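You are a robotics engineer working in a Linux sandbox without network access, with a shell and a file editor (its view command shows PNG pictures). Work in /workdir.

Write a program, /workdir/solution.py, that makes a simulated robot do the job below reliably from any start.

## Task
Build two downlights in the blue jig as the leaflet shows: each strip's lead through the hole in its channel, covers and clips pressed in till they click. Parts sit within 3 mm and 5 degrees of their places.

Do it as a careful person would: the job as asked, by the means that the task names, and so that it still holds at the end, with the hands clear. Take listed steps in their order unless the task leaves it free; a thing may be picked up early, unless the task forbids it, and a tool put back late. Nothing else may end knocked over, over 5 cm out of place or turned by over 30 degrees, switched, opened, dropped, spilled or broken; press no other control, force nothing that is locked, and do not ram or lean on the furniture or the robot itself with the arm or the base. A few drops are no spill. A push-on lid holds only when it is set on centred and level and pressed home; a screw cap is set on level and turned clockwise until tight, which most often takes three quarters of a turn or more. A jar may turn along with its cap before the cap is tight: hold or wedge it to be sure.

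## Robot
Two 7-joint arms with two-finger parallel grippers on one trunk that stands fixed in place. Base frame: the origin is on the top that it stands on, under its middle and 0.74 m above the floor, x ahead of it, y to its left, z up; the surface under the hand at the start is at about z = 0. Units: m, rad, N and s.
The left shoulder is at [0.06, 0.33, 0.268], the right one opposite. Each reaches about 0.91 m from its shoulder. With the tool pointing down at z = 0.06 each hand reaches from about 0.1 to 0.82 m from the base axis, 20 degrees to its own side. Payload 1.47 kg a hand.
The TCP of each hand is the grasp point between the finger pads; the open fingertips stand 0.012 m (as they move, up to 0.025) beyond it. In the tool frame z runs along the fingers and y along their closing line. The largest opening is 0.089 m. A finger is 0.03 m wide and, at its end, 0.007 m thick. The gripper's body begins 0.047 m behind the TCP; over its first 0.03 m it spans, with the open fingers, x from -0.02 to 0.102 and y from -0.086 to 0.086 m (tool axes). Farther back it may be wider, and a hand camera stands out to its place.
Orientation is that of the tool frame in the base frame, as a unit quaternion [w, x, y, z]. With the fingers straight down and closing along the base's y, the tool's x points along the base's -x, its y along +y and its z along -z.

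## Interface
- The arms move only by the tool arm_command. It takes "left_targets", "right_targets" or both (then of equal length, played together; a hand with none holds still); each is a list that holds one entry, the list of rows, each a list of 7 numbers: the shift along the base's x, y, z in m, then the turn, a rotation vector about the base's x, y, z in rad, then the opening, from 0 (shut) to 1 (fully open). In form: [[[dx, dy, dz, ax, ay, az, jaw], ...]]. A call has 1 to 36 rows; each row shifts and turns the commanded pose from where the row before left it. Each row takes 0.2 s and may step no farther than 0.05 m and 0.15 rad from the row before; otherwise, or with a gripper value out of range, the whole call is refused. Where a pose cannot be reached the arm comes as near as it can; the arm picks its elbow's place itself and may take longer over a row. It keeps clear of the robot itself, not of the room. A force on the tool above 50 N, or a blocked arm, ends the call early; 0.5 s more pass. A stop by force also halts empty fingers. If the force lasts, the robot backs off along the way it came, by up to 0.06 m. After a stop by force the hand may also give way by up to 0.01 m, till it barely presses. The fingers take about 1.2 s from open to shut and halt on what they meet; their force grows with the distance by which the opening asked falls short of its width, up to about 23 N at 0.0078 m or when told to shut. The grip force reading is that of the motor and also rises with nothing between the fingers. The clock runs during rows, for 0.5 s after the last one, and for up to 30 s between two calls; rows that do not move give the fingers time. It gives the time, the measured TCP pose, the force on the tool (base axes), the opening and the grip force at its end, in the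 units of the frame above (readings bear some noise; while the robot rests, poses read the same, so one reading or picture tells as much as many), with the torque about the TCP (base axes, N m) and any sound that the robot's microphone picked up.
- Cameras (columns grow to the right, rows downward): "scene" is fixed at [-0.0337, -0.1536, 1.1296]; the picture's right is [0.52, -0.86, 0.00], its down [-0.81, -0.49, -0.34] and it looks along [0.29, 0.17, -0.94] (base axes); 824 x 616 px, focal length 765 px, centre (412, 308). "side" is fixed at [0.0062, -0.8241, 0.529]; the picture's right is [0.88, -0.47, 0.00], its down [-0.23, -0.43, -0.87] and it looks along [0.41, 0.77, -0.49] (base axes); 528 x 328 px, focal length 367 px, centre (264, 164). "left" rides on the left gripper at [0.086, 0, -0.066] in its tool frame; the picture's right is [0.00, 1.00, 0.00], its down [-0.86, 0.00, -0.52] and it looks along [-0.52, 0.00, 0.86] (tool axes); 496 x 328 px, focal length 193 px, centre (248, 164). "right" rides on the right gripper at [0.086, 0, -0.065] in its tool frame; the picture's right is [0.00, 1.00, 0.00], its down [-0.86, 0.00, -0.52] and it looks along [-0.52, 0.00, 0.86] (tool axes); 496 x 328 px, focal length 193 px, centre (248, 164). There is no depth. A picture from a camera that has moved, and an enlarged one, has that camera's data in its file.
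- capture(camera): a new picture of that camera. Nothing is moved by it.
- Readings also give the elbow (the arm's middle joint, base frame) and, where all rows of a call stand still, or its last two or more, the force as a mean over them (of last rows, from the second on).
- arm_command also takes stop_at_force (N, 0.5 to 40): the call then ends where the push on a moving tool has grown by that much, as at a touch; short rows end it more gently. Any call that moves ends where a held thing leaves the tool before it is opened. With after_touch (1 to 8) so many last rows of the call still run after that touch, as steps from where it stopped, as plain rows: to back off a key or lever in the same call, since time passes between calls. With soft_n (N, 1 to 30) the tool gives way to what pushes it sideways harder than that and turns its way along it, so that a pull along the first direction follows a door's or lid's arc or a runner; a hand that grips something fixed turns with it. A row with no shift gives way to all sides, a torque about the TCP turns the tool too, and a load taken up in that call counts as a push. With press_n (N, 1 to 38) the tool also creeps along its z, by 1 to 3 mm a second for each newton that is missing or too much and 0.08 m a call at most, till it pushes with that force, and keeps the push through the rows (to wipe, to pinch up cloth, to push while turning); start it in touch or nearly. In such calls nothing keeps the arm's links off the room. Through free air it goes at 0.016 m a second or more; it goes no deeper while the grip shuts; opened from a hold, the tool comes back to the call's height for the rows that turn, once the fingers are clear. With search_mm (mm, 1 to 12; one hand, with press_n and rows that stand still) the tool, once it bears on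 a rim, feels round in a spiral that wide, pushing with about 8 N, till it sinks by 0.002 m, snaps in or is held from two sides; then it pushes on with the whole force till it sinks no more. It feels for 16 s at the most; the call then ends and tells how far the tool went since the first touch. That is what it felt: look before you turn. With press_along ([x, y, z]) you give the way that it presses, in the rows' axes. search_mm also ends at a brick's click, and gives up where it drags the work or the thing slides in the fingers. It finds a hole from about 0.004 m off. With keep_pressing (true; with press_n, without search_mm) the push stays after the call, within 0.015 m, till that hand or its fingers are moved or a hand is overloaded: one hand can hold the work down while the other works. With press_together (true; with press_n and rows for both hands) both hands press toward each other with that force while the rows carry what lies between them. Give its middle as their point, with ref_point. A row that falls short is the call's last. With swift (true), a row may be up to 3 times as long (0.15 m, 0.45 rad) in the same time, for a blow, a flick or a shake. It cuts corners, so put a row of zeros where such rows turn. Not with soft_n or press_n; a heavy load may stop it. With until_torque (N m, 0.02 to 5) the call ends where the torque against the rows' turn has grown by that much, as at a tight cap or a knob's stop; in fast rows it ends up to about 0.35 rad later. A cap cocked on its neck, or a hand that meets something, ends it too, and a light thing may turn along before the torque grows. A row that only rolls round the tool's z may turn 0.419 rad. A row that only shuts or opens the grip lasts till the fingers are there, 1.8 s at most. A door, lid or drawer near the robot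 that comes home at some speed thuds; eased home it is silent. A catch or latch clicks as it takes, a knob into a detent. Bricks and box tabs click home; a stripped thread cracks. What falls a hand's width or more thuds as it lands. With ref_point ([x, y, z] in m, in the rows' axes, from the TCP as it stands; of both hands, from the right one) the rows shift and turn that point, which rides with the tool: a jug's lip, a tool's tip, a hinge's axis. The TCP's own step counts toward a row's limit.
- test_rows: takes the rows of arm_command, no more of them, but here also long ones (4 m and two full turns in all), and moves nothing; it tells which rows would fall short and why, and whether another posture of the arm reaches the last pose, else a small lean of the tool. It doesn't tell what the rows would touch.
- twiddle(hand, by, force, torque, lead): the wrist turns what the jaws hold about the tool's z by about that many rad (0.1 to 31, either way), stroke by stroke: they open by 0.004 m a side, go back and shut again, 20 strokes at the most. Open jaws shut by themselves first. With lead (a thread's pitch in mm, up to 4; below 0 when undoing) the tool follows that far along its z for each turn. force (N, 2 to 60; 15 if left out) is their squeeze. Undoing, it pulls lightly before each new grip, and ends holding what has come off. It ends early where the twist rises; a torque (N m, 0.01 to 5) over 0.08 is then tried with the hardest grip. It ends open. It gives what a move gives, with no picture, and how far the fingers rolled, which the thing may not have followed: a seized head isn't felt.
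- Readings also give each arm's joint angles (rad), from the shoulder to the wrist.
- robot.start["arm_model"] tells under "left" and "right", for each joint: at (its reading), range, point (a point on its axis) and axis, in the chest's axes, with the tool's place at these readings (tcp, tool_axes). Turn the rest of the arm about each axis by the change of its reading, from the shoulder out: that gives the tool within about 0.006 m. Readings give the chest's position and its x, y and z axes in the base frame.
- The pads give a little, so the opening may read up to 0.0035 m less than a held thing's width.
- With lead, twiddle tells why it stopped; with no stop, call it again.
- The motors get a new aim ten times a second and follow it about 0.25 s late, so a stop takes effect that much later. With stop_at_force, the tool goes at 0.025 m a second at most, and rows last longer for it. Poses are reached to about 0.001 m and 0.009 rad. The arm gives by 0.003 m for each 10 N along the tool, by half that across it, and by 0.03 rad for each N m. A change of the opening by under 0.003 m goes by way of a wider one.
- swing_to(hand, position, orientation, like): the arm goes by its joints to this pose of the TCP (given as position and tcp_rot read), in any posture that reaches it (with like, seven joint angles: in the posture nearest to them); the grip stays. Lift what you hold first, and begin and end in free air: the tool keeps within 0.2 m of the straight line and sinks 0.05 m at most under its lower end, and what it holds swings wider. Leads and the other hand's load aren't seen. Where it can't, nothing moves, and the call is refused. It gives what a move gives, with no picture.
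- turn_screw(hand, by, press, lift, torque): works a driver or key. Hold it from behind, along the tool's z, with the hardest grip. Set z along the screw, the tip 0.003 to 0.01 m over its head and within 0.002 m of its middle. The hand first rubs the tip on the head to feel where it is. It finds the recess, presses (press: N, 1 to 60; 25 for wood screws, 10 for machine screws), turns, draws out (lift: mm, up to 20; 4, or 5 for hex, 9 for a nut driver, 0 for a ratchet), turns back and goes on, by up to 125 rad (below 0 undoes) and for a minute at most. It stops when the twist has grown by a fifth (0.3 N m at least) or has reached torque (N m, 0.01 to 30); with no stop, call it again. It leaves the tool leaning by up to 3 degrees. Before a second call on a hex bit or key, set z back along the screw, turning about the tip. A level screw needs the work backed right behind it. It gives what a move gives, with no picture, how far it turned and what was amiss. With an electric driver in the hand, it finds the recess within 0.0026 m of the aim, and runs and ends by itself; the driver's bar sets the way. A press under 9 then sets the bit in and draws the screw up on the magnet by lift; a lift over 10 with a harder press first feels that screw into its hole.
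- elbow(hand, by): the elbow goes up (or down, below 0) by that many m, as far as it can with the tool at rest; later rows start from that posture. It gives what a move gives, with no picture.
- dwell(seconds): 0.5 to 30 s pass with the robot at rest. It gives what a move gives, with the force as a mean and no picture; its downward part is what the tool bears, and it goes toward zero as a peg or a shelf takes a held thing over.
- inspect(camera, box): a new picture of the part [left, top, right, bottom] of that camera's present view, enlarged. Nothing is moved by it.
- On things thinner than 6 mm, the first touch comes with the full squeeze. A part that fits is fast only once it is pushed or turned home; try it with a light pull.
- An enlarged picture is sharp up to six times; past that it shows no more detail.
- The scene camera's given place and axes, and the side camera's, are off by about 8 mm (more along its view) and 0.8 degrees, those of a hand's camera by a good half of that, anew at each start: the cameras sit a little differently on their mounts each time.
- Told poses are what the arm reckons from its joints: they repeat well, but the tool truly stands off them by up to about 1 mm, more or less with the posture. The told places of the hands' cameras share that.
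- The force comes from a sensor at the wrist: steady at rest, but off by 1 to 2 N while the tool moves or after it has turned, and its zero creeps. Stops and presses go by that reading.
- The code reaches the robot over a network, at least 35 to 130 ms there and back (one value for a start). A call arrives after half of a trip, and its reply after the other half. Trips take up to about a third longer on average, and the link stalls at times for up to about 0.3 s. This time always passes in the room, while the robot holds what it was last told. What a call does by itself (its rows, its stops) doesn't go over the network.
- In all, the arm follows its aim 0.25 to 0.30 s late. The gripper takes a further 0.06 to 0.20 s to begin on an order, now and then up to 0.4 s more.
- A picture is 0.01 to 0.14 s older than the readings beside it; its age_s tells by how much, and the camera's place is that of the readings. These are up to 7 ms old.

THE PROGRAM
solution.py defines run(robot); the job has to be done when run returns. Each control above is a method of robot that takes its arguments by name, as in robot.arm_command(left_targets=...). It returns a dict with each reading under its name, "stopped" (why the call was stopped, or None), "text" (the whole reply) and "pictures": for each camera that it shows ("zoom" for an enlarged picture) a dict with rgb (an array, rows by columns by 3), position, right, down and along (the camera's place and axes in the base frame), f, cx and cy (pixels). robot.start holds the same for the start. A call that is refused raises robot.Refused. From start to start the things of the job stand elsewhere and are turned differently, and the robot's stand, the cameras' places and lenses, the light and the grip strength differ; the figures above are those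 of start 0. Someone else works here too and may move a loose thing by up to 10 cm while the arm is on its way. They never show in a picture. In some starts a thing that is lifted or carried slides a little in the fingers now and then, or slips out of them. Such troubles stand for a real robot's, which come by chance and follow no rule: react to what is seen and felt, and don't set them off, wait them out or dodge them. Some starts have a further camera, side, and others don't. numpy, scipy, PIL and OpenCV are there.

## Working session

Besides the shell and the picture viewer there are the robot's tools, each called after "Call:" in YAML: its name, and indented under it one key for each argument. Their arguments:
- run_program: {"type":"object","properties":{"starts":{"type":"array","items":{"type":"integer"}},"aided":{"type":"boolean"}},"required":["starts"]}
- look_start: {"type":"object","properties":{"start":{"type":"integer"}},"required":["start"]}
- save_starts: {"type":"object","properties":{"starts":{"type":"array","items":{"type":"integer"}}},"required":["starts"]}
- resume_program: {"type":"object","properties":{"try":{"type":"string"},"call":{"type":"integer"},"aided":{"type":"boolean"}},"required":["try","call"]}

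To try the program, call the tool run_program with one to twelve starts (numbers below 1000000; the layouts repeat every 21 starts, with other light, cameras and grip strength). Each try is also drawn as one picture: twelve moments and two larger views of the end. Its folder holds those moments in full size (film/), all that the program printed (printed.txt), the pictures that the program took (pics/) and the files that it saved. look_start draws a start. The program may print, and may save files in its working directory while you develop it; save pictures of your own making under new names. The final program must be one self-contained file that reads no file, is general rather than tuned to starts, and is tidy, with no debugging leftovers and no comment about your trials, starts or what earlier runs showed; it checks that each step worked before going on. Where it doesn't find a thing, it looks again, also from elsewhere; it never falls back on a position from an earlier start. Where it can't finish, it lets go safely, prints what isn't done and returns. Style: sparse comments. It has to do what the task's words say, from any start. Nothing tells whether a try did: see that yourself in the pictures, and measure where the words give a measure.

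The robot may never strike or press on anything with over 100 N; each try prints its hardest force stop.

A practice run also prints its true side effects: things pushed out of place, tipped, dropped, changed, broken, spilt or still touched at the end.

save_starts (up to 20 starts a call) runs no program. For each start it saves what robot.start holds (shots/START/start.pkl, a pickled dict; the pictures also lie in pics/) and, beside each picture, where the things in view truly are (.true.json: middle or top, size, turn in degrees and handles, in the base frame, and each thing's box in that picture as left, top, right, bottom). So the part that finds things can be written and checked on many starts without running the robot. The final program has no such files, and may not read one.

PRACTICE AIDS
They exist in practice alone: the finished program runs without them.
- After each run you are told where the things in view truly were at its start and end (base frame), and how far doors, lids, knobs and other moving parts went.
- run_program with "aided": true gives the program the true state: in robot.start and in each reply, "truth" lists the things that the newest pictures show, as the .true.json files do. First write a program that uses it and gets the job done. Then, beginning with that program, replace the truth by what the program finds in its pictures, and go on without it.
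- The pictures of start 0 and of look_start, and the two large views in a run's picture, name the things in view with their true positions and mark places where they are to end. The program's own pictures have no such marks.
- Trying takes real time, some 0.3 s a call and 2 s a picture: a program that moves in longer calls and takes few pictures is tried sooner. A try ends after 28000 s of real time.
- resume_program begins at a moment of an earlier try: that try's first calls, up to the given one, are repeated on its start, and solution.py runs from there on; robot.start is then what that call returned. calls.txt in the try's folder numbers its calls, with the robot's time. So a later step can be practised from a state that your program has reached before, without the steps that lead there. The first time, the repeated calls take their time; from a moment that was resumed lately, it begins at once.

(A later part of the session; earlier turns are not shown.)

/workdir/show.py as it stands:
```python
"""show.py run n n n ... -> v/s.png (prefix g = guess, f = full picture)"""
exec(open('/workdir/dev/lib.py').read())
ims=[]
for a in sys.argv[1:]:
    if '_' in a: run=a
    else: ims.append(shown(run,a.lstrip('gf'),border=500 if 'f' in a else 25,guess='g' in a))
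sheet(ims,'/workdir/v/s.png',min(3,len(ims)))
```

```bash
cd /workdir && cat src/d_find.py
```

```text
# ---------------------------------------------------------------- finding things

def spot_jig(picture):
    """The jig's rough pose from the pattern of its yellow guides, and how well that pattern matched."""
    plan = Plan((0, -0.5), (0.7, 0.6), 0.002)
    r, g, b = cv2.split(cv2.blur(plan.view(picture, 0.037), (3, 3)).astype(np.float32))
    yellow = np.clip((np.minimum(r, g) - b) / (g + 20) * 4 - 1, 0, 1)
    blue = cv2.blur(((b > 1.05 * g) & (b > 1.3 * r)).astype(np.float32), (60, 90)) > 0.3
    guides = np.array([corners.mean(0) for corners, _, _ in JIG.outlines])
    padded, best = np.pad(cv2.GaussianBlur(yellow, (0, 0), 1.5), 70), (None, 0.0)
    for yaw in np.arange(-45, 46) * DEG:
        spots = np.round(apply(turn(EZ, yaw), guides)[:, :2] / plan.cell).astype(int) + 70
        match = sum(padded[v:v + plan.size[1], u:u + plan.size[0]] for u, v in spots) * blue / len(spots)
        _, score, _, cell = cv2.minMaxLoc(match)
        if score > best[1]:
            best = flat(*plan.place(cell), 0, yaw), score
    return best


def solve_mount(pictures, fits):
    """A camera's true place on its mount, and the jig's pose, from the jig as seen from several sides."""
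    seen = [inv(picture.T) @ fit.T for picture, fit in zip(pictures, fits)]
    weights = [np.linalg.cholesky(fit.firmness / fit.count).T for fit in fits]

    def unpack(x):
        return pose(x[:3], rot(x[3:6])), flat(*x[6:8], 0, x[8])

    def misses(x):
        mount, jig = unpack(x)
        errors = [inv(picture.told @ mount @ view) @ jig for picture, view in zip(pictures, seen)]
        return np.ravel([w @ [*e[:3, 3], *rotvec(e[:3, :3])] for w, e in zip(weights, errors)]
                        + [0.1 * x[:6] / spread(6, 0.5)])

    x = np.array([0, 0, 0, 0, 0, 0, *fits[0].T[:2, 3], yaw_of(fits[0].T)])
    for _ in range(4):
        J = np.column_stack([(misses(x + d) - misses(x)) / 1e-5 for d in np.eye(9) * 1e-5])
        x -= np.linalg.lstsq(J, misses(x), rcond=None)[0]
    return unpack(x)


def channels(rgb):
    return cv2.split(cv2.blur(rgb, (3, 3)).astype(np.float32))


def is_mat(r, g, b):
    return (g > 1.15 * r + 1) & (g > 1.06 * b + 1)


def is_red(r, g, b):
    return (r > 1.75 * g + 5) & (r > 1.7 * b + 5)


def mat_corners(picture):
    """The least and greatest x and y at which a picture shows the bench's mat."""
    plan = Plan((-0.3, -1), (1.1, 1.1), 0.004)
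    mat = tidy_mask(plan.view(picture, 0, is_mat(*channels(picture.rgb)).astype(np.uint8)), drop=7)
    cells = [blob[:, 0] for blob in blobs(mat) if cv2.contourArea(blob) > 300]
    return [plan.place(end(np.vstack(cells), 0)) for end in (np.min, np.max)] if cells else []


def solids(things):
    return Boxes.join(thing.boxes for thing in things)


def best_views(shape, T, pictures, count=4, *others):
    corners = apply(T, shape.corners)
    pictures = [next((d for d in p.details if d.frames(d.project(corners)).all()), p) for p in pictures]
    worth = [p.shows(corners, *others).mean() ** 2 * p.f / norm(p.eye - T[:3, 3]) ** 2 for p in pictures]
    return [pictures[i] for i in np.argsort(worth)[::-1][:count] if worth[i] > 0]


def find_furniture(pictures, low, high, former=()):
    """The leaflet, rack, clip holder and cartons, by the colour of the places where no picture shows mat."""
    plan = Plan(low, high, 0.002)
    votes = 0
    for picture in pictures:
        r, g, b = channels(picture.rgb)
        mat = is_mat(r, g, b)
        level = np.median(g[mat]) if mat.any() else 120
        brown = (r > 1.2 * g) & (r < 1.8 * g) & (g > 1.25 * b)
        masks = mat, (np.maximum(r, b) < 0.6 * level) & ~brown, brown, np.minimum(r, b) > 1.1 * level, b > 1.3 * r
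        votes = votes + np.array([plan.view(picture, 0, mask.astype(np.uint8)) for mask in masks])
    colour = np.where(votes[0] > 0, 0, votes.argmax(0))
    dark, brown, white = ([plan.rectangle(c) for c in blobs(tidy_mask(colour == i, 5, 17))] for i in (1, 2, 3))
    found = []
    for shape, patches, size in ((RACK, dark, (0.198, 0.124)), (HOLDER, brown, (0.18, 0.046))):
        guesses = [flat(*middle, 0, angle % math.pi - 90 * DEG) @ pose((x * 0.01, y * 0.01, 0))
                   for middle, *sides, angle in patches if norm(np.subtract(sides, size)) < 0.06
                   for x, y in ((0, 0), *itertools.product(SIDES, SIDES))]
        guesses += [thing.T for thing in former if thing.shape is shape]
        fits = [fit_pose(shape, T, best_views(shape, T, pictures), STANDING, 0.012) for T in guesses]
        for rough in sorted(fits, key=lambda fit: fit.support)[-1:]:
            fit = fit_pose(shape, rough.T, best_views(shape, rough.T, pictures), STANDING)
            found.append(Thing(shape, fit.T, fit.support))
    for middle, length, width, angle in white[:1]:
        if length > 0.35:
            found.append(Thing(LEAFLET, flat(*middle, 0, angle % math.pi - 90 * DEG) @ pose(-EX * width / 2)))
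    for patch in blobs(tidy_mask((colour == 2) | (colour == 3), 5, 31)):
        middle, length, width, angle = plan.rectangle(patch)
        u, v, across, down = cv2.boundingRect(patch)
        if (colour[v:v + down, u:u + across] == 2).mean() > 0.15:
            x, y = length / 2 / MM, width / 2 / MM
            found.append(Thing(Shape("carton", Boxes.of((-x, x, -y, y, 0, 85))), flat(*middle, 0, angle)))
    return found


def bright_bars(picture):
    """Oblong bright patches and holes, as they fall on the bench: middle, length, width, direction."""
    white = cv2.GaussianBlur(cv2.min(picture.rgb[..., 0], picture.rgb[..., 2]), (0, 0), 0.6)
    mat = is_mat(*channels(picture.rgb))
    level = np.median(white[mat]) if mat.any() else 90
    for factor, bridge in ((1.5, 0), (1.75, 0), (1.25, 0), (2.05, 0), (1.15, 9), (1.5, 9)):
        mask = tidy_mask(white > factor * level, bridge)
        for contour in cv2.findContours(mask, cv2.RETR_LIST, cv2.CHAIN_APPROX_SIMPLE)[0]:
            if max(cv2.boundingRect(contour)[2:]) < 50:
                continue
            hull = (picture.ground(cv2.convexHull(contour)[:, 0])[:, :2] / MM).astype(np.float32)
            middle, length, width, angle = Plan((0, 0), (0, 0), MM).rectangle(hull)
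            if 0.105 < length < 0.19 and cv2.contourArea(hull) * MM ** 2 > 0.85 * length * (width - 2 * MM):
                yield middle, length, width, angle


def resting(shape, T, others):
    """The nearest pose in which a part rests flat on the bench or on a plate, or None if there is none near."""
    up = max((T[:3, :3] @ up for up in shape.rests), key=lambda up: up[2])
    T = pose(T[:3, 3], aligning(up, EZ) @ T[:3, :3])
    plates = others.near(T[:3, 3] * [1, 1, 0], MM)
    tops = [top for top in (plates.centre + plates.reach())[:, 2] if top < 0.02]
    drop = shape.boxes.at(T).lowest() - max(tops, default=0)
    return raised(T, -drop) if up[2] > math.cos(25 * DEG) and abs(drop) < 0.008 else None


def settle(shape, guess, pictures, others, reach=0.005, slack=0.0):
    """Fits a part, and holds it to a resting pose unless a free one fits clearly better."""
    free = fit_pose(shape, guess, pictures, LOOSE, reach, others, slack)
    if free.support < 0.3:
        return free
    free = fit_pose(shape, free.T, pictures, LOOSE, 0.002, others, slack)
    rest = resting(shape, free.T, others)
    if rest is None:
        return free
    level = fit_pose(shape, rest, pictures, STANDING, min(reach, 0.004), others, slack)
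    body = shape.boxes.at(free.T)
    propped = body.gap(others) < 3 * MM and body.lowest() > shape.boxes.at(rest).lowest() - 1.5 * MM
    return level if level.support > free.support - (0.05 if propped else 0.2) else free


# What a bar may be: shape, length and range of width in mm, range of height in mm, poses relative to the bar.
BARS = (
    (HOUSING, 122, (22, 35), (38, 75), [pose((0, s * 0.026, -0.048)) for s in SIDES]),
    (HOUSING, 141, (98, 112), (38, 75), [pose(EZ * -0.048)]),
    (REFLECTOR, 119, (22, 36), (5, 70), [pose()]),
    (COVER, 127, (33, 46), (0, 70), [pose()]),
    (STRIP, 112, (11, 19), (15, 85), [pose()]),
    (STRIP, 112, (0, 19), (-5, 70), [turn(EX, s * a * DEG) for s in SIDES for a in (50, 80)]))


def lacks(things, shape):
    return sum(thing.shape is shape for thing in things) < PARTS[shape]


def footing(thing, others):
    """How far a thing stands off the bench and the other solids; negative where it would reach into them."""
    return min(thing.boxes.lowest(), thing.boxes.gap(others))


def find_parts(pictures, known, inside, hints=()):
    """The long parts that the pictures show plainly, other than the known things, and some doubtful ones."""
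    bars = [(norm(bar[0] - picture.eye[:2]), picture, *bar) for picture in pictures for bar in bright_bars(picture)]
    bars.sort(key=lambda bar: bar[0])
    things, doubtful = list(known), []

    def examine(shape, guesses):
        views, others = best_views(shape, guesses[0], pictures), solids(things)
        fits = [settle(shape, guess, views, others, slack=0.3 * MM) for guess in guesses]
        fit = max(fits, key=lambda fit: fit.belief - 0.2 * (tilt_of(fit.T) > 90 * DEG))
        DEBUG(shape.name, guesses[0][:3, 3], fit, shape.boxes.at(fit.T).gap(others))
        new = Thing(shape, fit.T, fit.belief)
        raised_cover = shape is COVER and abs(new.boxes.lowest()) + 0.06 * tilt_of(new.T) > 0.003
        if (fit.belief > 0.82 and footing(new, others) > -0.005 and not raised_cover
                and not any(thing.holds(new.position) for thing in things)):
            things.append(new)
        elif fit.belief > 0.5:
            doubtful.append(new)

    for hint in hints:
        if hint.shape is not CLIP and lacks(things, hint.shape):
            examine(hint.shape, [hint.T])
    for shape, size, widths, heights, ways in BARS:
        tried = []
        for _, picture, middle, length, width, angle in bars:
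            scale = size * MM / length
            place = picture.eye + scale * ([*middle, 0] - picture.eye)
            repeats = [seen_in for seen_in, spot in tried if norm(spot - place) < 0.015]
            if not (widths[0] <= width * scale / MM < widths[1] and heights[0] < place[2] / MM < heights[1]
                    and lacks(things, shape) and inside(place) and picture not in repeats and len(repeats) < 3
                    and not any(thing.holds(place) for thing in things)):
                continue
            tried.append((picture, place))
            examine(shape, [flat(*place, angle) @ way for way in ways])
    return things[len(known):], doubtful


def straight_edges(views, inside, known):
    """New straight edges in space, as pairs of ends, from the heights at which several pictures agree on them."""
    heights = np.array(list(itertools.product(np.arange(0, 0.12, 0.002), repeat=2)))[..., None]
    along, edges = np.arange(-0.1, 0.1, 0.004), []
    for view in views:
        picture = view.picture
        for a, b in picture.ground(view.segments):
            length = norm(b - a)
            if not 0.02 < length < 0.22:
                continue
            line = (a + b) / 2 + np.outer(along, (b - a) / length)
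            plain = (view.along(line[None])[0] > 0.4) & picture.shows(line) & (np.abs(along) < 0.18 - length / 2)
            plain &= np.convolve(plain, np.ones(5), "same") > 2
            if plain[np.abs(along) < length / 2].mean() < 0.6 or plain.sum() < 6:
                continue
            ends = line[plain][[0, -1]]
            share = np.interp(along[plain][::plain.sum() // 8 + 1], along[plain][[0, -1]], (0, 1))[:, None]
            a, b = (ends + (picture.eye - ends) * heights / picture.eye[2]).transpose(1, 0, 2)
            score = sum(other.along(a[:, None] + share * (b - a)[:, None]).mean(1) ** 2 for other in views
                        if other is not view and other.picture.shows(ends).any()) - 2 * np.abs(b - a)[:, 2]
            best = score.argmax()
            score, a, b = score[best], a[best], b[best]
            if score > 0.25 and inside(a) and norm(b - a) < 0.16 and known.hide(picture.eye, a + share * (b - a)).mean() < 0.5:
                edges.append((min(score, 1.2) * plain.sum(), a, b))
    distinct = []
    for _, a, b in sorted(edges, key=lambda edge: -edge[0]):
        if not any(norm(a + b - c - d) < 0.1 and max(norm(cross(end - c, unit(d - c))) for end in (a, b)) < 0.004
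                   for c, d in distinct):
            distinct.append((a, b))
    return distinct


def evidence(shape, T, views, others=Boxes.of(), shifts=np.zeros((1, 3))):
    """For each shift of a pose, how well the part's outlines lie on new edges; few outlines count for less."""
    hits, total = np.zeros(len(shifts)), 8
    for view in views:
        points, normals, _, votes = outline_points(shape, T, view.picture, Boxes.join([view.picture.screen, others]))
        if len(points):
            hits += view.at(view.picture.project(points + shifts[:, None]), normals) @ votes
            total += votes.sum() + 3
    return hits / total


def poses_along(shape, a, b, views):
    """The likeliest few poses in which one of a part's long edges lies on a given one."""
    corners = np.vstack([corners for corners, _, _ in shape.outlines[:shape.main]])
    ridges = {tuple(np.round(corner[1:] / 0.005)): corner[1:] for corner in corners if corner[0] > 0.055}
    spare = abs(corners[:, 0].max() - norm(b - a) / 2) + 0.005
    anchors = np.array([(x, *ridge) for x in np.arange(-spare, spare, 0.003) for ridge in ridges.values()])
    views, found = [view for view in views if view.picture.shows((a + b) / 2)[0]], []
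    for roll in range(0, 360, 10):
        T = pose((a + b) / 2, aligning(EX, unit(b - a))) @ turn(EX, roll * DEG) @ pose(-anchors.mean(0))
        shifts = (anchors.mean(0) - anchors) @ T[:3, :3].T
        scores = evidence(shape, T, views, shifts=shifts) * (shape.boxes.at(T).lowest() + shifts[:, 2] > -0.006)
        found.append((scores.max(), pose(shifts[scores.argmax()]) @ T))
    return [T for score, T in sorted(found, key=lambda entry: -entry[0])[:4] if score > 0.15]


def pale_plug(T, pictures, others):
    """How far the pictures are from black where a strip's plug would show, from 0 to 1."""
    plug, screen = STRIP.boxes.at(T).centre[2:], Boxes.join([others, STRIP.boxes.only([0]).at(T)]).grown(1.5 * MM)
    levels = [sample(p.rgb, p.project(plug)[None]).max() for p in pictures if p.shows(plug, screen)[0]]
    return np.interp(np.median(levels), (65, 115), (0, 1)) if levels else 0.2


NEARBY = [*(pose(EX * x * MM) for x in (-12, -6, 0, 6, 12)), *(turn(EX, s * 12 * DEG) for s in SIDES)]


def find_strays(pictures, known, inside, hints):
    """Lacking long parts, however they lie, from the edges that nothing known accounts for: the well attested
    ones that stand apart, or else the likeliest one."""
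    lacking = [shape for shape in ANYHOW if lacks(known, shape)]
    if not lacking or not pictures:
        return []
    others, modelled = solids(known), solids(thing for thing in known if thing.shape.outlines)
    firm = solids(thing for thing in known if thing.shape is HOUSING or thing.shape not in PARTS)
    printed = solids(thing for thing in known if not thing.shape.outlines)
    views = [NewEdges(picture, others) for picture in pictures]
    edges = straight_edges(views, inside, Boxes.join([modelled.grown(-0.003), printed.grown(0.003)]))
    found, strays = [], []

    def examine(shape, look, guess):
        near = others.near(guess[:3, 3], 0.2).grown(-MM)
        fit = settle(look, guess, best_views(shape, guess, pictures, 4, near), near, slack=0.3 * MM)
        new = Thing(shape, fit.T, fit.belief, look)
        if (fit.belief > 0.5 and sum(picture.shows(new.boxes.corners()).mean() for picture in pictures) > 1.7
                and not any(thing.shape is shape and thing.matches(new.T) for thing in known)):
            amiss = 20 * max(min(footing(new, others), 0.011) - 0.003, -0.003 - footing(new, firm), 0)
            amiss += 0.4 * pale_plug(new.T, pictures, modelled) if shape is STRIP else 0.1
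            lean = math.acos(min(max(new.T[2, :3] @ up for up in shape.rests), 1))
            amiss += 0.15 * (lean > 4 * DEG and new.boxes.gap(others) > 0.005)
            found.append((new.belief / 2 + evidence(ANYHOW[shape], new.T, views, near)[0] - amiss, new))
            found.sort(key=lambda entry: -entry[0])

    for shape, (a, b) in itertools.product(lacking, edges[:30 + 4 * len(views)]):
        for T in poses_along(ANYHOW[shape], a, b, views):
            examine(shape, ANYHOW[shape], T)
    for hint in hints:
        for look in (hint.shape, ANYHOW[hint.shape]) if hint.shape in lacking else ():
            examine(hint.shape, look, hint.T)
    for (_, thing), change in itertools.product(found[:4], NEARBY):
        examine(thing.shape, ANYHOW[thing.shape], thing.T @ change)
    DEBUG("strays", found)
    for score, new in found:
        if (score > (0.85 if strays else 0.66) and lacks(known + strays, new.shape)
                and new.boxes.gap(solids(strays)) > 0.01):
            new.belief = min(new.belief, score)
            strays.append(new)
    return strays


def red_patches(picture):
    """Red patches of a clip's size, as they fall on the bench: middle, and area in square millimetres."""
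    _, _, stats, middles = cv2.connectedComponentsWithStats(tidy_mask(is_red(*channels(picture.rgb)), drop=3))
    for area, place in zip(stats[1:, 4], picture.ground(middles[1:])):
        size = area * (picture.local(place)[2] / picture.f / MM) ** 2
        if 30 < size < 900:
            yield place, size


def red_spots(pictures):
    """Places where the lines of sight to red patches meet, the best attested first."""
    lines = [(index, picture.eye, place - picture.eye, size)
             for index, picture in enumerate(pictures) for place, size in red_patches(picture)]
    spots = []
    while lines:
        view, eye, ray, size = (np.array(column) for column in zip(*lines))
        heights = np.arange(0, 81)[:, None, None] * MM
        points = eye + ray * (1 - heights / eye[:, 2:])
        spacing = np.linalg.norm(points[:, :, None] - points[:, None], axis=3)
        votes = (np.exp(-(spacing / 0.004) ** 2) * (view[:, None] != view)) @ size * np.sqrt(size)
        level, line = np.unravel_index(votes.argmax(), votes.shape)
        if votes[level, line] < 100:
            break
        close = spacing[level, line] < 0.008
        spots.append(np.average(points[level, close], 0, size[close] ** 2))
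        lines = [entry for entry, used in zip(lines, close) if not used]
    return spots


CLIP_TAB = np.array(list(itertools.product((-1.2, 1.2), (-8.5, 0, 8.5), (6, 11, 16)))) * MM
CLIP_STEEL = np.array([*itertools.product((-2.5, 2.5), (-8, 0, 8), (-5, 0)),
                       *itertools.product((0,), (-4.5, 0, 4.5), (-9, -12.5, -16))]) * MM
CLIP_TURNS = np.array([rot(EZ * yaw * DEG) @ rot(EY * pitch * DEG) @ rot(EZ * roll * DEG)
                       for pitch in range(0, 151, 15) for roll in range(0, 180, 15)
                       for yaw in np.arange(0, 360, 10 / max(math.sin(pitch * DEG), 0.01))])


def clip_likeness(poses, pictures, others):
    """For each pose of a clip, how well red and steel colours lie where its tab and blade would."""
    points = np.vstack([CLIP_TAB, CLIP_STEEL]) @ poses[:, :3, :3].transpose(0, 2, 1) + poses[:, None, :3, 3]
    is_tab = np.arange(points.shape[1]) < len(CLIP_TAB)
    middle, total = points.mean((0, 1)), 0
    for picture in pictures:
        part = picture.around(points[::7].reshape(-1, 3), 8)
        r, g, b = cv2.split(part.rgb + 8)
        red = np.clip((r / g - 1.45) * 3, 0, 1)
        steel = np.clip(1.7 - 9 * np.maximum(np.abs(np.log(r / g) - 0.06), np.abs(np.log(b / g) + 0.03)), 0, 1)
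        uv = part.project(points)
        screen = Boxes.join([picture.screen, others]).before(picture.eye, middle, 0.03)
        ground = part.ground(np.indices(red.shape)[::-1, ::4, ::4].reshape(2, -1).T, middle[2])
        hidden = screen.hide(picture.eye, ground).reshape(red[::4, ::4].shape).astype(np.float32)
        match = np.where(is_tab, sample(red + 0.2 * steel, uv), sample(steel + 0.3 * red, uv))
        total = total + (match + (0.5 - match) * sample(hidden, uv / 4)).mean(1)
    buried = (points[..., 2] < -0.002) | (others.near(middle, 0.03).grown(-MM).distances(points.reshape(-1, 3))
                                          == 0).any(0).reshape(points.shape[:2])
    return total / len(pictures) - buried.mean(1)


def fit_clip(spot, pictures, others):
    """The best fit of a clip whose red tab lies at a spot; its belief also counts the colours."""
    views = best_views(CLIP, pose(spot), pictures, 5)
    if not views:
        return None
    poses = np.tile(pose(), (len(CLIP_TURNS), 1, 1))
    poses[:, :3, :3], poses[:, :3, 3] = CLIP_TURNS, spot - CLIP_TURNS @ CLIP_TAB.mean(0)
    guesses = []
    for T in poses[np.argsort(-clip_likeness(poses, views, others))[:80]]:
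        if all(min(apart(T, G)[1], apart(T, G @ HALF_TURN)[1]) > 28 * DEG for G in guesses):
            guesses.append(T)
    fits = [settle(CLIP, T, views, others, 0.003, 0.5 * MM) for T in guesses[:4]]
    for fit in fits:
        fit.belief = (fit.support + 2 * clip_likeness(fit.T[None], views, others)[0]) / 3
    return max(fits, key=lambda fit: fit.belief)


def find_clips(pictures, known, inside):
    things = list(known)
    for spot in red_spots(pictures):
        if not lacks(things, CLIP):
            break
        taken = any(thing.shape is CLIP and thing.holds(spot, 0.002) for thing in things)
        if inside(spot) and not taken and solids(things).grown(-MM).distances(spot[None]).min() > 0:
            fit = fit_clip(spot, pictures, solids(things))
            DEBUG("clip", spot, fit, 0)
            if fit and fit.belief > 0.55:
                things.append(Thing(CLIP, fit.T, fit.belief))
    return things[len(known):]
```

```bash
cd /workdir && grep -n "PLAN\|placed\|SETBACK\|stray\|update\|load #\|base #\|touch" runs/017_start70/log.txt | cut -c1-170 | sed -n '/PLAN reflector/,$p' | head -50 | tail -26
```

```text
359:[470 613s] PLAN reflector [ 142.7 -454.1   21.5] yaw 166.3 tilt 0.0 right cost 2.0 width 31 open 45 tooltilt 25 at [ 4.1  0.  19.2]
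368:[480 630s] load #93 reflector bel 0.91 sup 0.88 n 187 tool d=[-0.3  0.  -0.1] r=[-0.   0.2 -0.1] 
371:[484 636s] load #94 reflector bel 0.79 sup 0.75 n 193 tool d=[-0.  -0.1  0.1] r=[0.  0.  0.1] 
372:[485 636s] base #95 housing bel 1.00 sup 0.99 n 144 d=[ 0.1 -0.   0. ] r=[-0. -0. -0.] [330.   84.7  30.2] yaw -0.0 tilt 0.1
374:[487 639s] load #96 reflector bel 0.83 sup 0.84 n 193 tool d=[0. 0. 0.] r=[-0. -0.  0.] 
375:[488 639s] base #97 housing bel 0.97 sup 0.97 n 119 d=[-0.1  0.1  0. ] r=[-0.  -0.  -0.1] [329.9  84.9  30.2] yaw -0.1 tilt 0.1
378:[490 642s] touch [0.4 0.1 0.6] False
382:[494 647s] placed #98 reflector bel 0.54 sup 0.67 n 214 d=[ 0.7  0.4 -0. ] r=[ 0. -0. -0.] [330.5 111.2  77.5] yaw 179.9 tilt 0.1
383:[494 647s] SETBACK the reflector is not seen where it was set down
391:[525 673s] update #99 3 pictures
392:[525 673s] stray reflector score 0.55 bel 0.88 [330.9 111.   77.3] yaw 179.8 tilt 1.2
413:[612 748s] update #100 10 pictures
414:[612 748s] stray reflector score 0.56 bel 0.59 [ 570.3 -156.9   81.9] yaw 0.9 tilt 61.0
433:[696 840s] update #101 8 pictures
434:[696 840s] stray reflector score 0.58 bel 0.60 [ 566.5 -157.4   76.4] yaw -178.2 tilt 82.5
435:[696 840s] SETBACK no reflector can be taken
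448:[773 915s] update #102 10 pictures
449:[773 915s] stray reflector score 0.51 bel 0.92 [330.9 111.1  77.4] yaw -0.1 tilt 0.5
468:[862 1012s] update #103 8 pictures
469:[862 1012s] stray reflector score 0.56 bel 0.94 [329.5 111.8  75.1] yaw -0.2 tilt 2.7
470:[862 1012s] SETBACK no reflector can be taken
488:[946 1098s] update #104 10 pictures
489:[946 1098s] stray reflector score 0.52 bel 0.77 [326.4 115.3  62.3] yaw 179.8 tilt 143.5
505:[1029 1188s] update #105 8 pictures
506:[1029 1188s] stray reflector score 0.51 bel 0.55 [ 563.5 -160.6   74.3] yaw 178.1 tilt 70.9
507:[1029 1188s] SETBACK no reflector can be taken
```

```bash
cd /workdir && cat src/c_vision.py
```

```text
# ---------------------------------------------------------------- pictures and outline fitting

class Picture:
    """One picture with its camera's pose, the gripper's solids that stand in its way, and enlarged details."""

    def __init__(self, shot, correction, screen):
        self.rgb = np.ascontiguousarray(shot["rgb"], np.uint8)
        self.f, self.middle = shot["f"], np.array([shot["cx"], shot["cy"]]) - 0.5
        self.size = np.array(self.rgb.shape[1::-1])
        self.told, self.correction = camera_pose(shot), correction
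        self.screen, self.details = screen, []

    @property
    def T(self):
        return self.told @ self.correction

    @property
    def eye(self):
        return self.T[:3, 3]

    def local(self, points):
        return (points - self.eye) @ self.T[:3, :3]

    def project(self, points):
        c = self.local(points)
        return c[..., :2] * (self.f / np.maximum(c[..., 2:], 0.005)) + self.middle

    def frames(self, uv, border=2):
        return ((uv >= border) & (uv < self.size - 1 - border)).all(-1)

    def shows(self, points, *others):
        points = np.reshape(points, (-1, 3))
        return self.frames(self.project(points)) & ~Boxes.join([self.screen, *others]).hide(self.eye, points)

    def rays(self, uv):
        d = (np.asarray(uv) - self.middle) / self.f @ self.T[:3, :2].T + self.T[:3, 2]
        return d / np.linalg.norm(d, axis=-1, keepdims=True)

    def ground(self, uv, height=0.0):
        rays = self.rays(uv)
        return self.eye + rays * (height - self.eye[2]) / np.minimum(rays[..., 2:], -0.01)

    def around(self, points, border):
        """The part of the picture round some points, smoothed."""
        uv = self.project(points)
        low = np.clip(uv.min(0) - border, 0, self.size - 8).astype(int)
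        high = np.clip(uv.max(0) + border, low + 8, self.size).astype(int)
        part = copy.copy(self)
        part.rgb = cv2.GaussianBlur(self.rgb[low[1]:high[1], low[0]:high[0]].astype(np.float32), (0, 0), 0.7)
        part.middle, part.size = self.middle - low, high - low
        return part


def camera_pose(shot):
    u, _, v = np.linalg.svd(np.array([shot["right"], shot["down"], shot["along"]]).T)
    return pose(shot["position"], u @ v)


def sample(image, uv):
    uv = np.asarray(uv, np.float32)
    return cv2.remap(image, uv[..., 0], uv[..., 1], cv2.INTER_LINEAR, borderMode=cv2.BORDER_REPLICATE)


def outline_points(shape, T, picture, screen):
    """Visible points along a shape's outlines; their outward normals in the picture, outline and vote."""
    ends, owner = [], []
    for index, (corners, _, sides) in enumerate(shape.outlines):
        world = apply(T, corners)
        if (sides @ (unit(picture.eye - world[0]) @ T[:3, :3]) < 0.03).any():
            continue
        hull = cv2.convexHull(picture.project(world).astype(np.float32), returnPoints=False).ravel().tolist()
        ends.append(world[[hull, hull[1:] + hull[:1]]])
        owner += [index] * len(hull)
    if not ends:
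        return np.empty((0, 3)), np.empty((0, 2)), np.empty(0, int), np.empty(0)
    a, b = np.concatenate(ends, 1)
    run = picture.project(b) - picture.project(a)
    length = np.linalg.norm(run, axis=1) + 1e-9
    count = np.minimum(length / 6 + 0.65, 40).astype(int)
    edge = np.repeat(np.arange(len(a)), count)
    share = (np.arange(len(edge)) - (np.cumsum(count) - count)[edge] + 0.5) / count[edge]
    points = a[edge] + share[:, None] * (b - a)[edge]
    keep = picture.frames(picture.project(points), 3)
    keep[keep] = ~Boxes.join([screen, shape.core.at(T)]).hide(picture.eye, points[keep])
    edge = edge[keep]
    votes = np.maximum(count[edge], 5) ** -0.5
    return points[keep], (run[:, ::-1] * [1, -1] / length[:, None])[edge], np.array(owner)[edge], votes


def nearest_edges(image, uv, normals, colours, reach):
    """Offset along each normal to the best edge within reach pixels, and that edge's contrast."""
    step = 0.5 if reach < 6 else 1.0
    lag = int(1 / step)
    count = int(reach / step) + 1 + lag
    offsets = np.arange(-count, count + 1) * step
    line = uv[:, None] + offsets[:, None] * normals[:, None]
    aside = 1.2 * normals[:, None, ::-1] * [1, -1]
    profile = (sample(image, line + aside) + sample(image, line - aside)) / 2
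    drop = profile[:, :-2 * lag] - profile[:, 2 * lag:]
    contrast = (drop @ colours[:, :, None])[..., 0]
    any_colour = ~colours.any(1)
    contrast[any_colour] = np.abs(drop[any_colour] @ BRIGHT) + 2 * np.abs(drop[any_colour] @ RED)
    offsets = offsets[lag + 1:-lag - 1]
    before, here, after = contrast[:, :-2], contrast[:, 1:-1], contrast[:, 2:]
    peaks = np.maximum(here, 0) * ((here >= before) & (here > after))
    best = np.arange(len(uv)), np.argmax(peaks * np.exp(-0.7 * (offsets / reach) ** 2), 1)
    shift = 0.5 * (before - after)[best] / np.minimum((before - 2 * here + after)[best], -1e-3)
    return offsets[best[1]] + step * np.clip(shift, -1, 1), peaks[best]


class Fit:
    """A fitted pose; support is the share of the visible outline that lies on an edge."""

    def __init__(self, T, firmness, points):
        def share(chosen, least):
            return sum(hit * vote for hit, vote, _ in chosen) / sum((vote for _, vote, _ in chosen), 1e-9) * min(
                len(chosen) / least, 1)

        self.T, self.firmness, self.count, self.support = T, firmness, len(points), share(points, 25)
        self.belief = min(self.support + 0.2, (self.support + 2 * share([p for p in points if p[2]], 10)) / 3)


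def spread(shift, angle):
    """Standard deviations of a pose along and about three axes, from millimetres and degrees."""
    return np.concatenate([np.ones(3) * shift * MM, np.ones(3) * angle * DEG])


LOOSE = spread(20, 20)
STANDING = spread((20, 20, 0.02), (0.02, 0.02, 20))


def fit_pose(shape, guess, pictures, doubt=LOOSE, reach=0.005, others=Boxes.of(), slack=0.0, axes=np.eye(3)):
    """Moves a guessed pose till the shape's outlines lie on the pictures' edges."""
    colours = np.array([colour for _, colour, _ in shape.outlines], np.float32)
    views = []
    corners = apply(guess, shape.corners)
    for picture in pictures:
        if picture.frames(picture.project(corners)).any():
            scale = picture.f / max(picture.local(guess[:3, 3])[2], 0.03)
            screen = Boxes.join([picture.screen, others]).before(picture.eye, guess[:3, 3], shape.radius + reach)
            views.append((picture.around(corners, 12 + 2.5 * reach * scale), screen, scale))
    T, glare = guess.copy(), 0.2
    stiffness = np.append(1 / doubt, 1 / 0.15) ** 2
    judged = []
    for shrink in (1, 0.7, 0.45, 0.25, 0.12, 0, 0):
        off = np.array([T[:3, 3] - guess[:3, 3], rotvec(T[:3, :3] @ guess[:3, :3].T)]) @ axes
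        H, g = np.diag(stiffness), -stiffness * np.append(off, glare - 0.2)
        judged = []
        for picture, screen, scale in views:
            points, normals, owner, votes = outline_points(shape, T, picture, screen)
            if not len(points):
                continue
            pixels = max(reach * shrink * scale, 2.5 + slack * scale)
            miss, contrast = nearest_edges(picture.rgb, picture.project(points), normals, colours[owner], pixels)
            c = picture.local(points)
            across = np.column_stack([normals, -(normals * c[:, :2]).sum(1) / c[:, 2]]) * (picture.f / c[:, 2:])
            across = across @ picture.T[:3, :3].T @ axes
            J = np.column_stack([across, cross((points - T[:3, 3]) @ axes, across), colours[owner].sum(1)])
            miss = miss - glare * J[:, 6]
            trust = np.clip((contrast - 2) / 10, 0, 1)
            step = np.zeros(7)
            for _ in range(3):
                weight = trust / (1 + ((miss - J @ step) / (0.3 * pixels)) ** 2) ** 2
                own = (J.T * weight) @ J
                step = np.linalg.solve(own + np.diag(stiffness + 0.05 * np.diag(own)), (J.T * weight) @ miss)
            H += own
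            g += (J.T * weight) @ miss
            hits = (contrast > 5) & (np.abs(miss) < 1 + slack * scale)
            judged += zip(hits.tolist(), votes.tolist(), (owner < shape.main).tolist())
        step = np.linalg.solve(H, g)
        T, glare = pose(T[:3, 3] + axes @ step[:3], rot(axes @ step[3:6]) @ T[:3, :3]), glare + step[6]
    return Fit(T, H[:6, :6], judged)


def doubled(x, y):
    return np.stack([x * x - y * y, 2 * x * y], -1)


def normals_of(lines):
    run = lines[:, -1:] - lines[:, :1] + 1e-9
    return run[..., ::-1] * [1, -1] / np.linalg.norm(run, axis=-1, keepdims=True)


class NewEdges:
    """A picture's edges, as vectors at twice their angle; those of the known solids are dimmed."""

    def __init__(self, picture, known):
        self.picture = picture
        lines = cv2.createLineSegmentDetector().detect(picture.rgb[..., 0].copy())[0]
        self.segments = np.reshape([] if lines is None else lines, (-1, 2, 2))
        smooth = cv2.GaussianBlur(picture.rgb.astype(np.float32), (0, 0), 1.0)
        gx, gy = (cv2.Sobel(smooth, cv2.CV_32F, *order, scale=1 / 8) for order in ((1, 0), (0, 1)))
        self.field = doubled(gx, gy).sum(2) / ((gx * gx + gy * gy).sum(2) + 20)[..., None]
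        pairs = [(i, i + bit) for bit in (1, 2, 4) for i in range(8) if not i & bit]
        a, b = known.corners().reshape(-1, 8, 3)[:, pairs].reshape(-1, 2, 3).transpose(1, 0, 2)
        count = (np.linalg.norm(b - a, axis=1) / 0.008 + 1).astype(int)
        step = np.repeat((b - a) / count[:, None], count, 0)
        points = np.repeat(a, count, 0) + step * np.concatenate([np.arange(n) + 0.5 for n in count])[:, None]
        seen = picture.frames(picture.project(points))
        seen[seen] = ~known.grown(-0.7 * MM).hide(picture.eye, points[seen])
        if seen.any():
            uv = picture.project(points[seen, None] + np.linspace(-0.6, 0.6, 31)[:, None] * step[seen, None])
            normals = normals_of(uv)
            uv = np.hstack([uv + aside * normals for aside in np.arange(-3.5, 4, 0.7)]).round()
            u, v = uv[picture.frames(uv, 0) & (self.at(uv, normals) > 0)].astype(int).T
            self.field[v, u] *= 0.2

    def at(self, uv, normals):
        found = sample(self.field, uv)
        agreement = (found * doubled(normals[..., 0], normals[..., 1])).sum(-1)
        return np.maximum(4 * agreement - 3 * np.hypot(found[..., 0], found[..., 1]), 0)

    def along(self, lines):
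        uv = self.picture.project(lines)
        return self.at(uv, normals_of(uv)) * self.picture.frames(uv)


class Plan:
    """A grid over the bench, on which pictures are laid out as seen from straight above."""

    def __init__(self, low, high, cell):
        self.low, self.cell = np.array(low[:2], float), cell
        self.size = tuple(np.maximum(np.ceil((np.array(high[:2]) - self.low) / cell), 1).astype(int).tolist())

    def view(self, picture, height=0.0, image=None):
        steps = np.array([EX * self.cell, EY * self.cell, [*self.low, height] - picture.eye])
        lens = np.array([[picture.f, 0, picture.middle[0]], [0, picture.f, picture.middle[1]], [0, 0, 1]])
        return cv2.warpPerspective(picture.rgb if image is None else image, lens @ (steps @ picture.T[:3, :3]).T,
                                   self.size, flags=cv2.INTER_LINEAR | cv2.WARP_INVERSE_MAP)

    def place(self, cells):
        return self.low + np.asarray(cells) * self.cell

    def cells(self, points):
        return (np.asarray(points)[..., :2] - self.low) / self.cell

    def rectangle(self, contour):
        """Middle, length, width and direction of the least rectangle round a contour."""
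        middle, (a, b), angle = cv2.minAreaRect(contour)
        if a < b:
            a, b, angle = b, a, angle + 90
        return self.place(middle), a * self.cell, b * self.cell, angle * DEG


def tidy_mask(mask, close=0, drop=0):
    mask = mask.astype(np.uint8)
    for operation, size in ((cv2.MORPH_CLOSE, close), (cv2.MORPH_OPEN, drop)):
        if size:
            mask = cv2.morphologyEx(mask, operation, cv2.getStructuringElement(cv2.MORPH_ELLIPSE, (size, size)))
    return mask


def blobs(mask):
    return sorted(cv2.findContours(mask, cv2.RETR_EXTERNAL, cv2.CHAIN_APPROX_SIMPLE)[0], key=cv2.contourArea)[::-1]
```

```bash
cd /workdir && grep -h "placed.*reflector" runs/01[3-7]*/log.txt | grep " 7[0-9]\.[0-9 ]\] yaw" | awk '{print $7}' | sort | tr '\n' ' '; echo; grep -n "PLAN\|placed\|SETBACK\|stray\|update\|load #\|base #\|touch" runs/017_start65/log.txt | cut -c1-170 | sed -n '/PLAN reflector/,$p' | grep -B14 -A8 -m1 "SETBACK the reflector is not seen"; sed -n '/^REFLECTOR/,/^COVER/p;/^ANYHOW/,/^$/p;/^class Shape/,/^$/p' src/b_shapes.py
```

```text
0.43 0.54 0.57 0.57 0.62 0.68 0.74 0.75 0.75 0.76 0.76 0.76 0.76 0.78 0.78 0.78 0.79 0.79 0.79 0.81 0.81 0.81 0.83 0.83 0.83 0.84 0.84 0.84 0.85 0.86 0.86 0.87 0.87 0.87 0.87 0.89 0.92 0.92 0.93 0.93 0.93 0.94 0.94 0.94 0.95 0.96 0.96 0.96 0.96 0.97 0.97 0.97 0.97 0.98 0.98 0.99 0.99 0.99 1.00 1.00 1.00 1.00 1.00 1.00 1.00 1.00 1.00 1.00 1.00 1.00 
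339:[432 594s] load #88 reflector bel 0.00 sup 0.00 n 0 tool d=[0. 0. 0.] r=[0. 0. 0.] 
362:[458 642s] load #91 reflector bel 0.15 sup 0.17 n 192 tool d=[-0. -0. -0.] r=[-0. -0.  0.] 
369:[464 650s] load #92 reflector bel 0.63 sup 0.43 n 188 tool d=[ 2.  -0.   1.9] r=[-0.  -5.4  0.1] 
371:[466 655s] load #93 reflector bel 0.64 sup 0.44 n 188 tool d=[0.1 0.1 0. ] r=[-0.  0.  0.] 
374:[468 660s] touch [-0.1  0.3 -0.4] False
378:[472 665s] placed #94 reflector bel 0.73 sup 0.53 n 201 d=[  1.1   0.7 -11.2] r=[-0.8  0.7  1.8] [321.1 448.7  10.3] yaw -133.2 tilt 1.1
379:[472 665s] PLAN reflector [321.1 448.7  10.3] yaw -133.2 tilt 1.1 left cost 0.0 width 31 open 45 tooltilt 1 at [ 0.   0.  18.7]
388:[482 681s] load #97 reflector bel 0.48 sup 0.28 n 192 tool d=[-0.1  0.3 -0. ] r=[-0.   0.  -0.1] 
390:[485 684s] load #98 reflector bel 0.55 sup 0.35 n 196 tool d=[ 0.1 -0.   0. ] r=[-0. -0. -0.] 
391:[486 684s] base #99 housing bel 1.00 sup 1.00 n 109 d=[-1.2 -0.2  0. ] r=[-0.  -0.   0.1] [331.1  84.9  29.8] yaw 0.1 tilt 0.1
393:[488 687s] load #100 reflector bel 0.41 sup 0.26 n 206 tool d=[-0.1  0.2 -0. ] r=[-0.  0. -0.] 
394:[489 687s] base #101 housing bel 1.00 sup 1.00 n 121 d=[ 0.1 -0.2  0. ] r=[-0.  0. -0.] [331.2  84.7  29.8] yaw 0.1 tilt 0.0
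397:[491 692s] touch [ 1.1 -0.2  2.1] False
401:[495 696s] placed #102 reflector bel 0.43 sup 0.28 n 203 d=[-0.7 -0.1 -0. ] r=[-0.  -0.   1.2] [330.4 110.5  77.1] yaw -178.7 tilt 0.1
402:[495 696s] SETBACK the reflector is not seen where it was set down
412:[533 724s] update #103 3 pictures
413:[533 724s] stray reflector score 0.60 bel 0.71 [337.5 108.6  76.9] yaw -0.1 tilt 98.1
425:[611 779s] update #104 10 pictures
426:[611 779s] stray reflector score 0.77 bel 0.65 [126.8 -54.9  21.5] yaw 124.8 tilt 0.0
427:[611 779s] stray reflector score 0.53 bel 0.71 [332.5 110.4  69.5] yaw 180.0 tilt 172.0
447:[701 875s] update #105 8 pictures
448:[701 875s] stray reflector score 0.55 bel 0.55 [ 563.7 -190.5   75.3] yaw 2.9 tilt 86.7
449:[701 875s] PLAN reflector [126.8 -54.9  21.5] yaw 124.8 tilt 0.0 left cost 3.2 width 31 open 45 tooltilt 0 at [ 0.   0.  18.7]
class Shape:
    """Solids for clearance; convex outlines as (corners, the colour that is stronger inside, the sides that
    they show from), of which the first few are the main ones; and the directions that are up when it rests."""

REFLECTOR = Shape(
    "reflector",
    Boxes.of((-56, 56, -8, 8, -21.5, -19),
             *[span for s in SIDES for span in (
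                 (-60.5, 60.5, s * 13.5, s * 15.5, -12, 0), (s * 58.5, s * 60.5, -15.5, 15.5, -12, 0),
                 (-58, 58, s * 8, s * 12, -17, -12))]),
    [(ring(-60.5, 60.5, -15.5, 15.5, 0), BRIGHT, EZ), (ring(-58.5, 58.5, -13.5, 13.5, 0), -BRIGHT, EZ)],
    rests=(EZ, -EZ, EY, -EY, unit((0, 9.5, 7.5)), unit((0, -9.5, 7.5))))
COVER = Shape(
ANYHOW = {shape: Shape(shape.name, shape.boxes, outlines, main, shape.rests) for shape, main, outlines in (
    (HOUSING, 3, [(ring(-70.5, 70.5, -52, 52, 48), ANY, EZ), *[(ring(-61, 61, s * 10, s * 42, 48), ANY, EZ) for s in SIDES]]),
    (STRIP, 3, [(block(-56, 56, -7.5, 7.5, -1.6, 0), ANY), *LEAD_AND_LEDS]),
    (REFLECTOR, 4, [
        (np.vstack([block(-60.5, 60.5, -15.5, 15.5, -12, 0), ring(-56, 56, -8, 8, -21.5)]), ANY),
        *[(block(-60.5, 60.5, s * 15.4, s * 15.5, -12, 0), ANY, s * EY + EZ / 2, s * EY - EZ / 2) for s in SIDES],
        (ring(-58.5, 58.5, -13.5, 13.5, 0), -BRIGHT, EZ + 2 * EY, EZ - 2 * EY), (ring(-54, 54, -6, 6, -21.5), ANY)]),
    (COVER, 2, [(block(-63.5, 63.5, -18.5, 18.5, -8, 0, 2), ANY), (block(-57.5, 57.5, -12.5, 12.5, -14, -8), ANY)]))}
```

```bash
cd /workdir && grep -H "placed.*reflector bel 0.[4-6]" runs/01[3-7]*/log.txt | grep " 7[0-9]\.[0-9 ]\] yaw" | cut -c1-90;  grep -n "PLAN\|placed\|SETBACK\|stray\|update\|load #\|take #\|touch" runs/017_start65/log.txt | cut -c1-170 | sed -n '/PLAN reflector/,$p' | grep -B30 -m1 "load #92"
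```

```text
runs/013_start22/log.txt:[379 455s] placed #80 reflector bel 0.57 sup 0.74 n 218 d=[ 0.5 -
runs/013_start35/log.txt:[559 686s] placed #104 reflector bel 0.62 sup 0.77 n 211 d=[ 0.5 
runs/017_start65/log.txt:[495 696s] placed #102 reflector bel 0.43 sup 0.28 n 203 d=[-0.7 
runs/017_start70/log.txt:[494 647s] placed #98 reflector bel 0.54 sup 0.67 n 214 d=[ 0.7  
runs/017_start80/log.txt:[477 668s] placed #85 reflector bel 0.68 sup 0.80 n 210 d=[ 0.5  
runs/017_start80/log.txt:[500 701s] placed #93 reflector bel 0.57 sup 0.74 n 211 d=[ 0.4  
281:[372 502s] PLAN reflector [ 438.3 -462.2   21.5] yaw 30.8 tilt 0.0 right cost 0.1 width 31 open 45 tooltilt 0 at [ 0.   0.  18.7]
286:[379 513s] take #70 reflector bel 0.98 sup 0.95 n 205 d=[-0.7 -0.3 -0. ] r=[ 0.  -0.  -0.2] [ 437.6 -462.5   21.5] yaw 30.6 tilt 0.0
288:[381 518s] take #71 reflector bel 0.97 sup 0.93 n 417 d=[-0.1 -0.  -0. ] r=[ 0. -0.  0.] [ 437.5 -462.5   21.5] yaw 30.6 tilt 0.0
293:[386 526s] load #72 reflector bel 0.93 sup 0.83 n 193 tool d=[0.  0.3 0.2] r=[-0.   0.1 -0.1] 
295:[389 530s] load #73 reflector bel 0.88 sup 0.85 n 195 tool d=[ 0.  -0.1  0.3] r=[-0.   0.2 -0. ] 
298:[392 533s] load #75 reflector bel 0.89 sup 0.86 n 195 tool d=[-0.1  0.   0.2] r=[-0.   0.1  0.1] 
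302:[395 537s] touch [0.1 0.  0.1] False
306:[399 541s] placed #77 reflector bel 0.94 sup 0.96 n 211 d=[ 0.2 -0.1 -0. ] r=[-0.  -0.   0.4] [332.4  58.9  77.1] yaw 0.4 tilt 0.1
307:[399 541s] PLAN reflector [ 327.  -293.9   18.1] yaw 141.9 tilt 0.2 right cost 0.1 width 31 open 45 tooltilt 0 at [ 0.   0.  18.7]
309:[402 546s] take #78 reflector bel 0.85 sup 0.85 n 205 d=[-0.6  0.9  0. ] r=[ 0.  0. -0.] [ 326.4 -293.    18.1] yaw 141.8 tilt 0.2
311:[404 552s] take #79 reflector bel 0.91 sup 0.91 n 417 d=[-0.2  0.2  0. ] r=[-0. -0. -0.] [ 326.2 -292.8   18.1] yaw 141.8 tilt 0.2
316:[409 559s] load #80 reflector bel 0.95 sup 0.88 n 194 tool d=[-0.  -0.1 -1.7] r=[ 0.  -0.1 -0. ] 
318:[412 563s] load #81 reflector bel 0.87 sup 0.85 n 196 tool d=[-0.1  0.4 -0.1] r=[-0.  -0.  -0.1] 
321:[415 567s] load #83 reflector bel 0.88 sup 0.86 n 195 tool d=[ 0.  -0.2  0. ] r=[ 0. -0.  0.] 
325:[418 571s] touch [0.1 0.2 1.3] False
329:[422 575s] placed #85 reflector bel 0.93 sup 0.96 n 206 d=[-0.3 -0.6 -0. ] r=[-0.  -0.   0.5] [332.  -19.8  77.2] yaw -179.7 tilt 0.1
330:[422 575s] PLAN reflector [ 211.8 -184.3    6. ] yaw -167.6 tilt 176.3 right cost 3.4 width 31 open 45 tooltilt 4 at [-15.    0.  -26.7]
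332:[425 581s] take #86 reflector bel 0.73 sup 0.63 n 196 d=[-0.3  1.6  0. ] r=[-0.  -0.   0.1] [ 211.6 -182.7    6. ] yaw -167.6 tilt 176.3
334:[427 586s] take #87 reflector bel 0.70 sup 0.57 n 391 d=[-0.3 -0.   0. ] r=[-0.  -0.   0.1] [ 211.3 -182.8    6. ] yaw -167.5 tilt 176.3
339:[432 594s] load #88 reflector bel 0.00 sup 0.00 n 0 tool d=[0. 0. 0.] r=[0. 0. 0.] 
349:[444 617s] take #89 reflector bel 0.37 sup 0.36 n 207 d=[ 0.  -0.1 -0.1] r=[ 0.  -0.1 -0. ] [299.7   0.1 169.5] yaw 89.3 tilt 69.9
351:[446 620s] take #90 reflector bel 0.38 sup 0.36 n 210 d=[ 0.4 -0.2  0. ] r=[0.  0.1 0.1] [300.    0.  169.6] yaw 89.9 tilt 70.0
362:[458 642s] load #91 reflector bel 0.15 sup 0.17 n 192 tool d=[-0. -0. -0.] r=[-0. -0.  0.] 
369:[464 650s] load #92 reflector bel 0.63 sup 0.43 n 188 tool d=[ 2.  -0.   1.9] r=[-0.  -5.4  0.1] 
```

```bash
cd /workdir && python3 show.py 017_start70 98 013_start22 80 017_start80 93 017_start65 85 86 90 91 94 102 2>&1 | tail -3;  grep -A28 "bench" runs/017_start65/log.txt | grep reflector | cut -c1-120
```

```text
[129 119s]     reflector [ 438.3 -462.2   21.5] yaw 30.8 tilt 0.0
[129 119s]     reflector [ 327.  -293.9   18.1] yaw 141.9 tilt 0.2
[129 119s]     reflector [ 211.8 -184.3    6. ] yaw -167.6 tilt 176.3
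[129 119s]     reflector [126.9 -53.6  21.5] yaw 124.3 tilt 0.0
```

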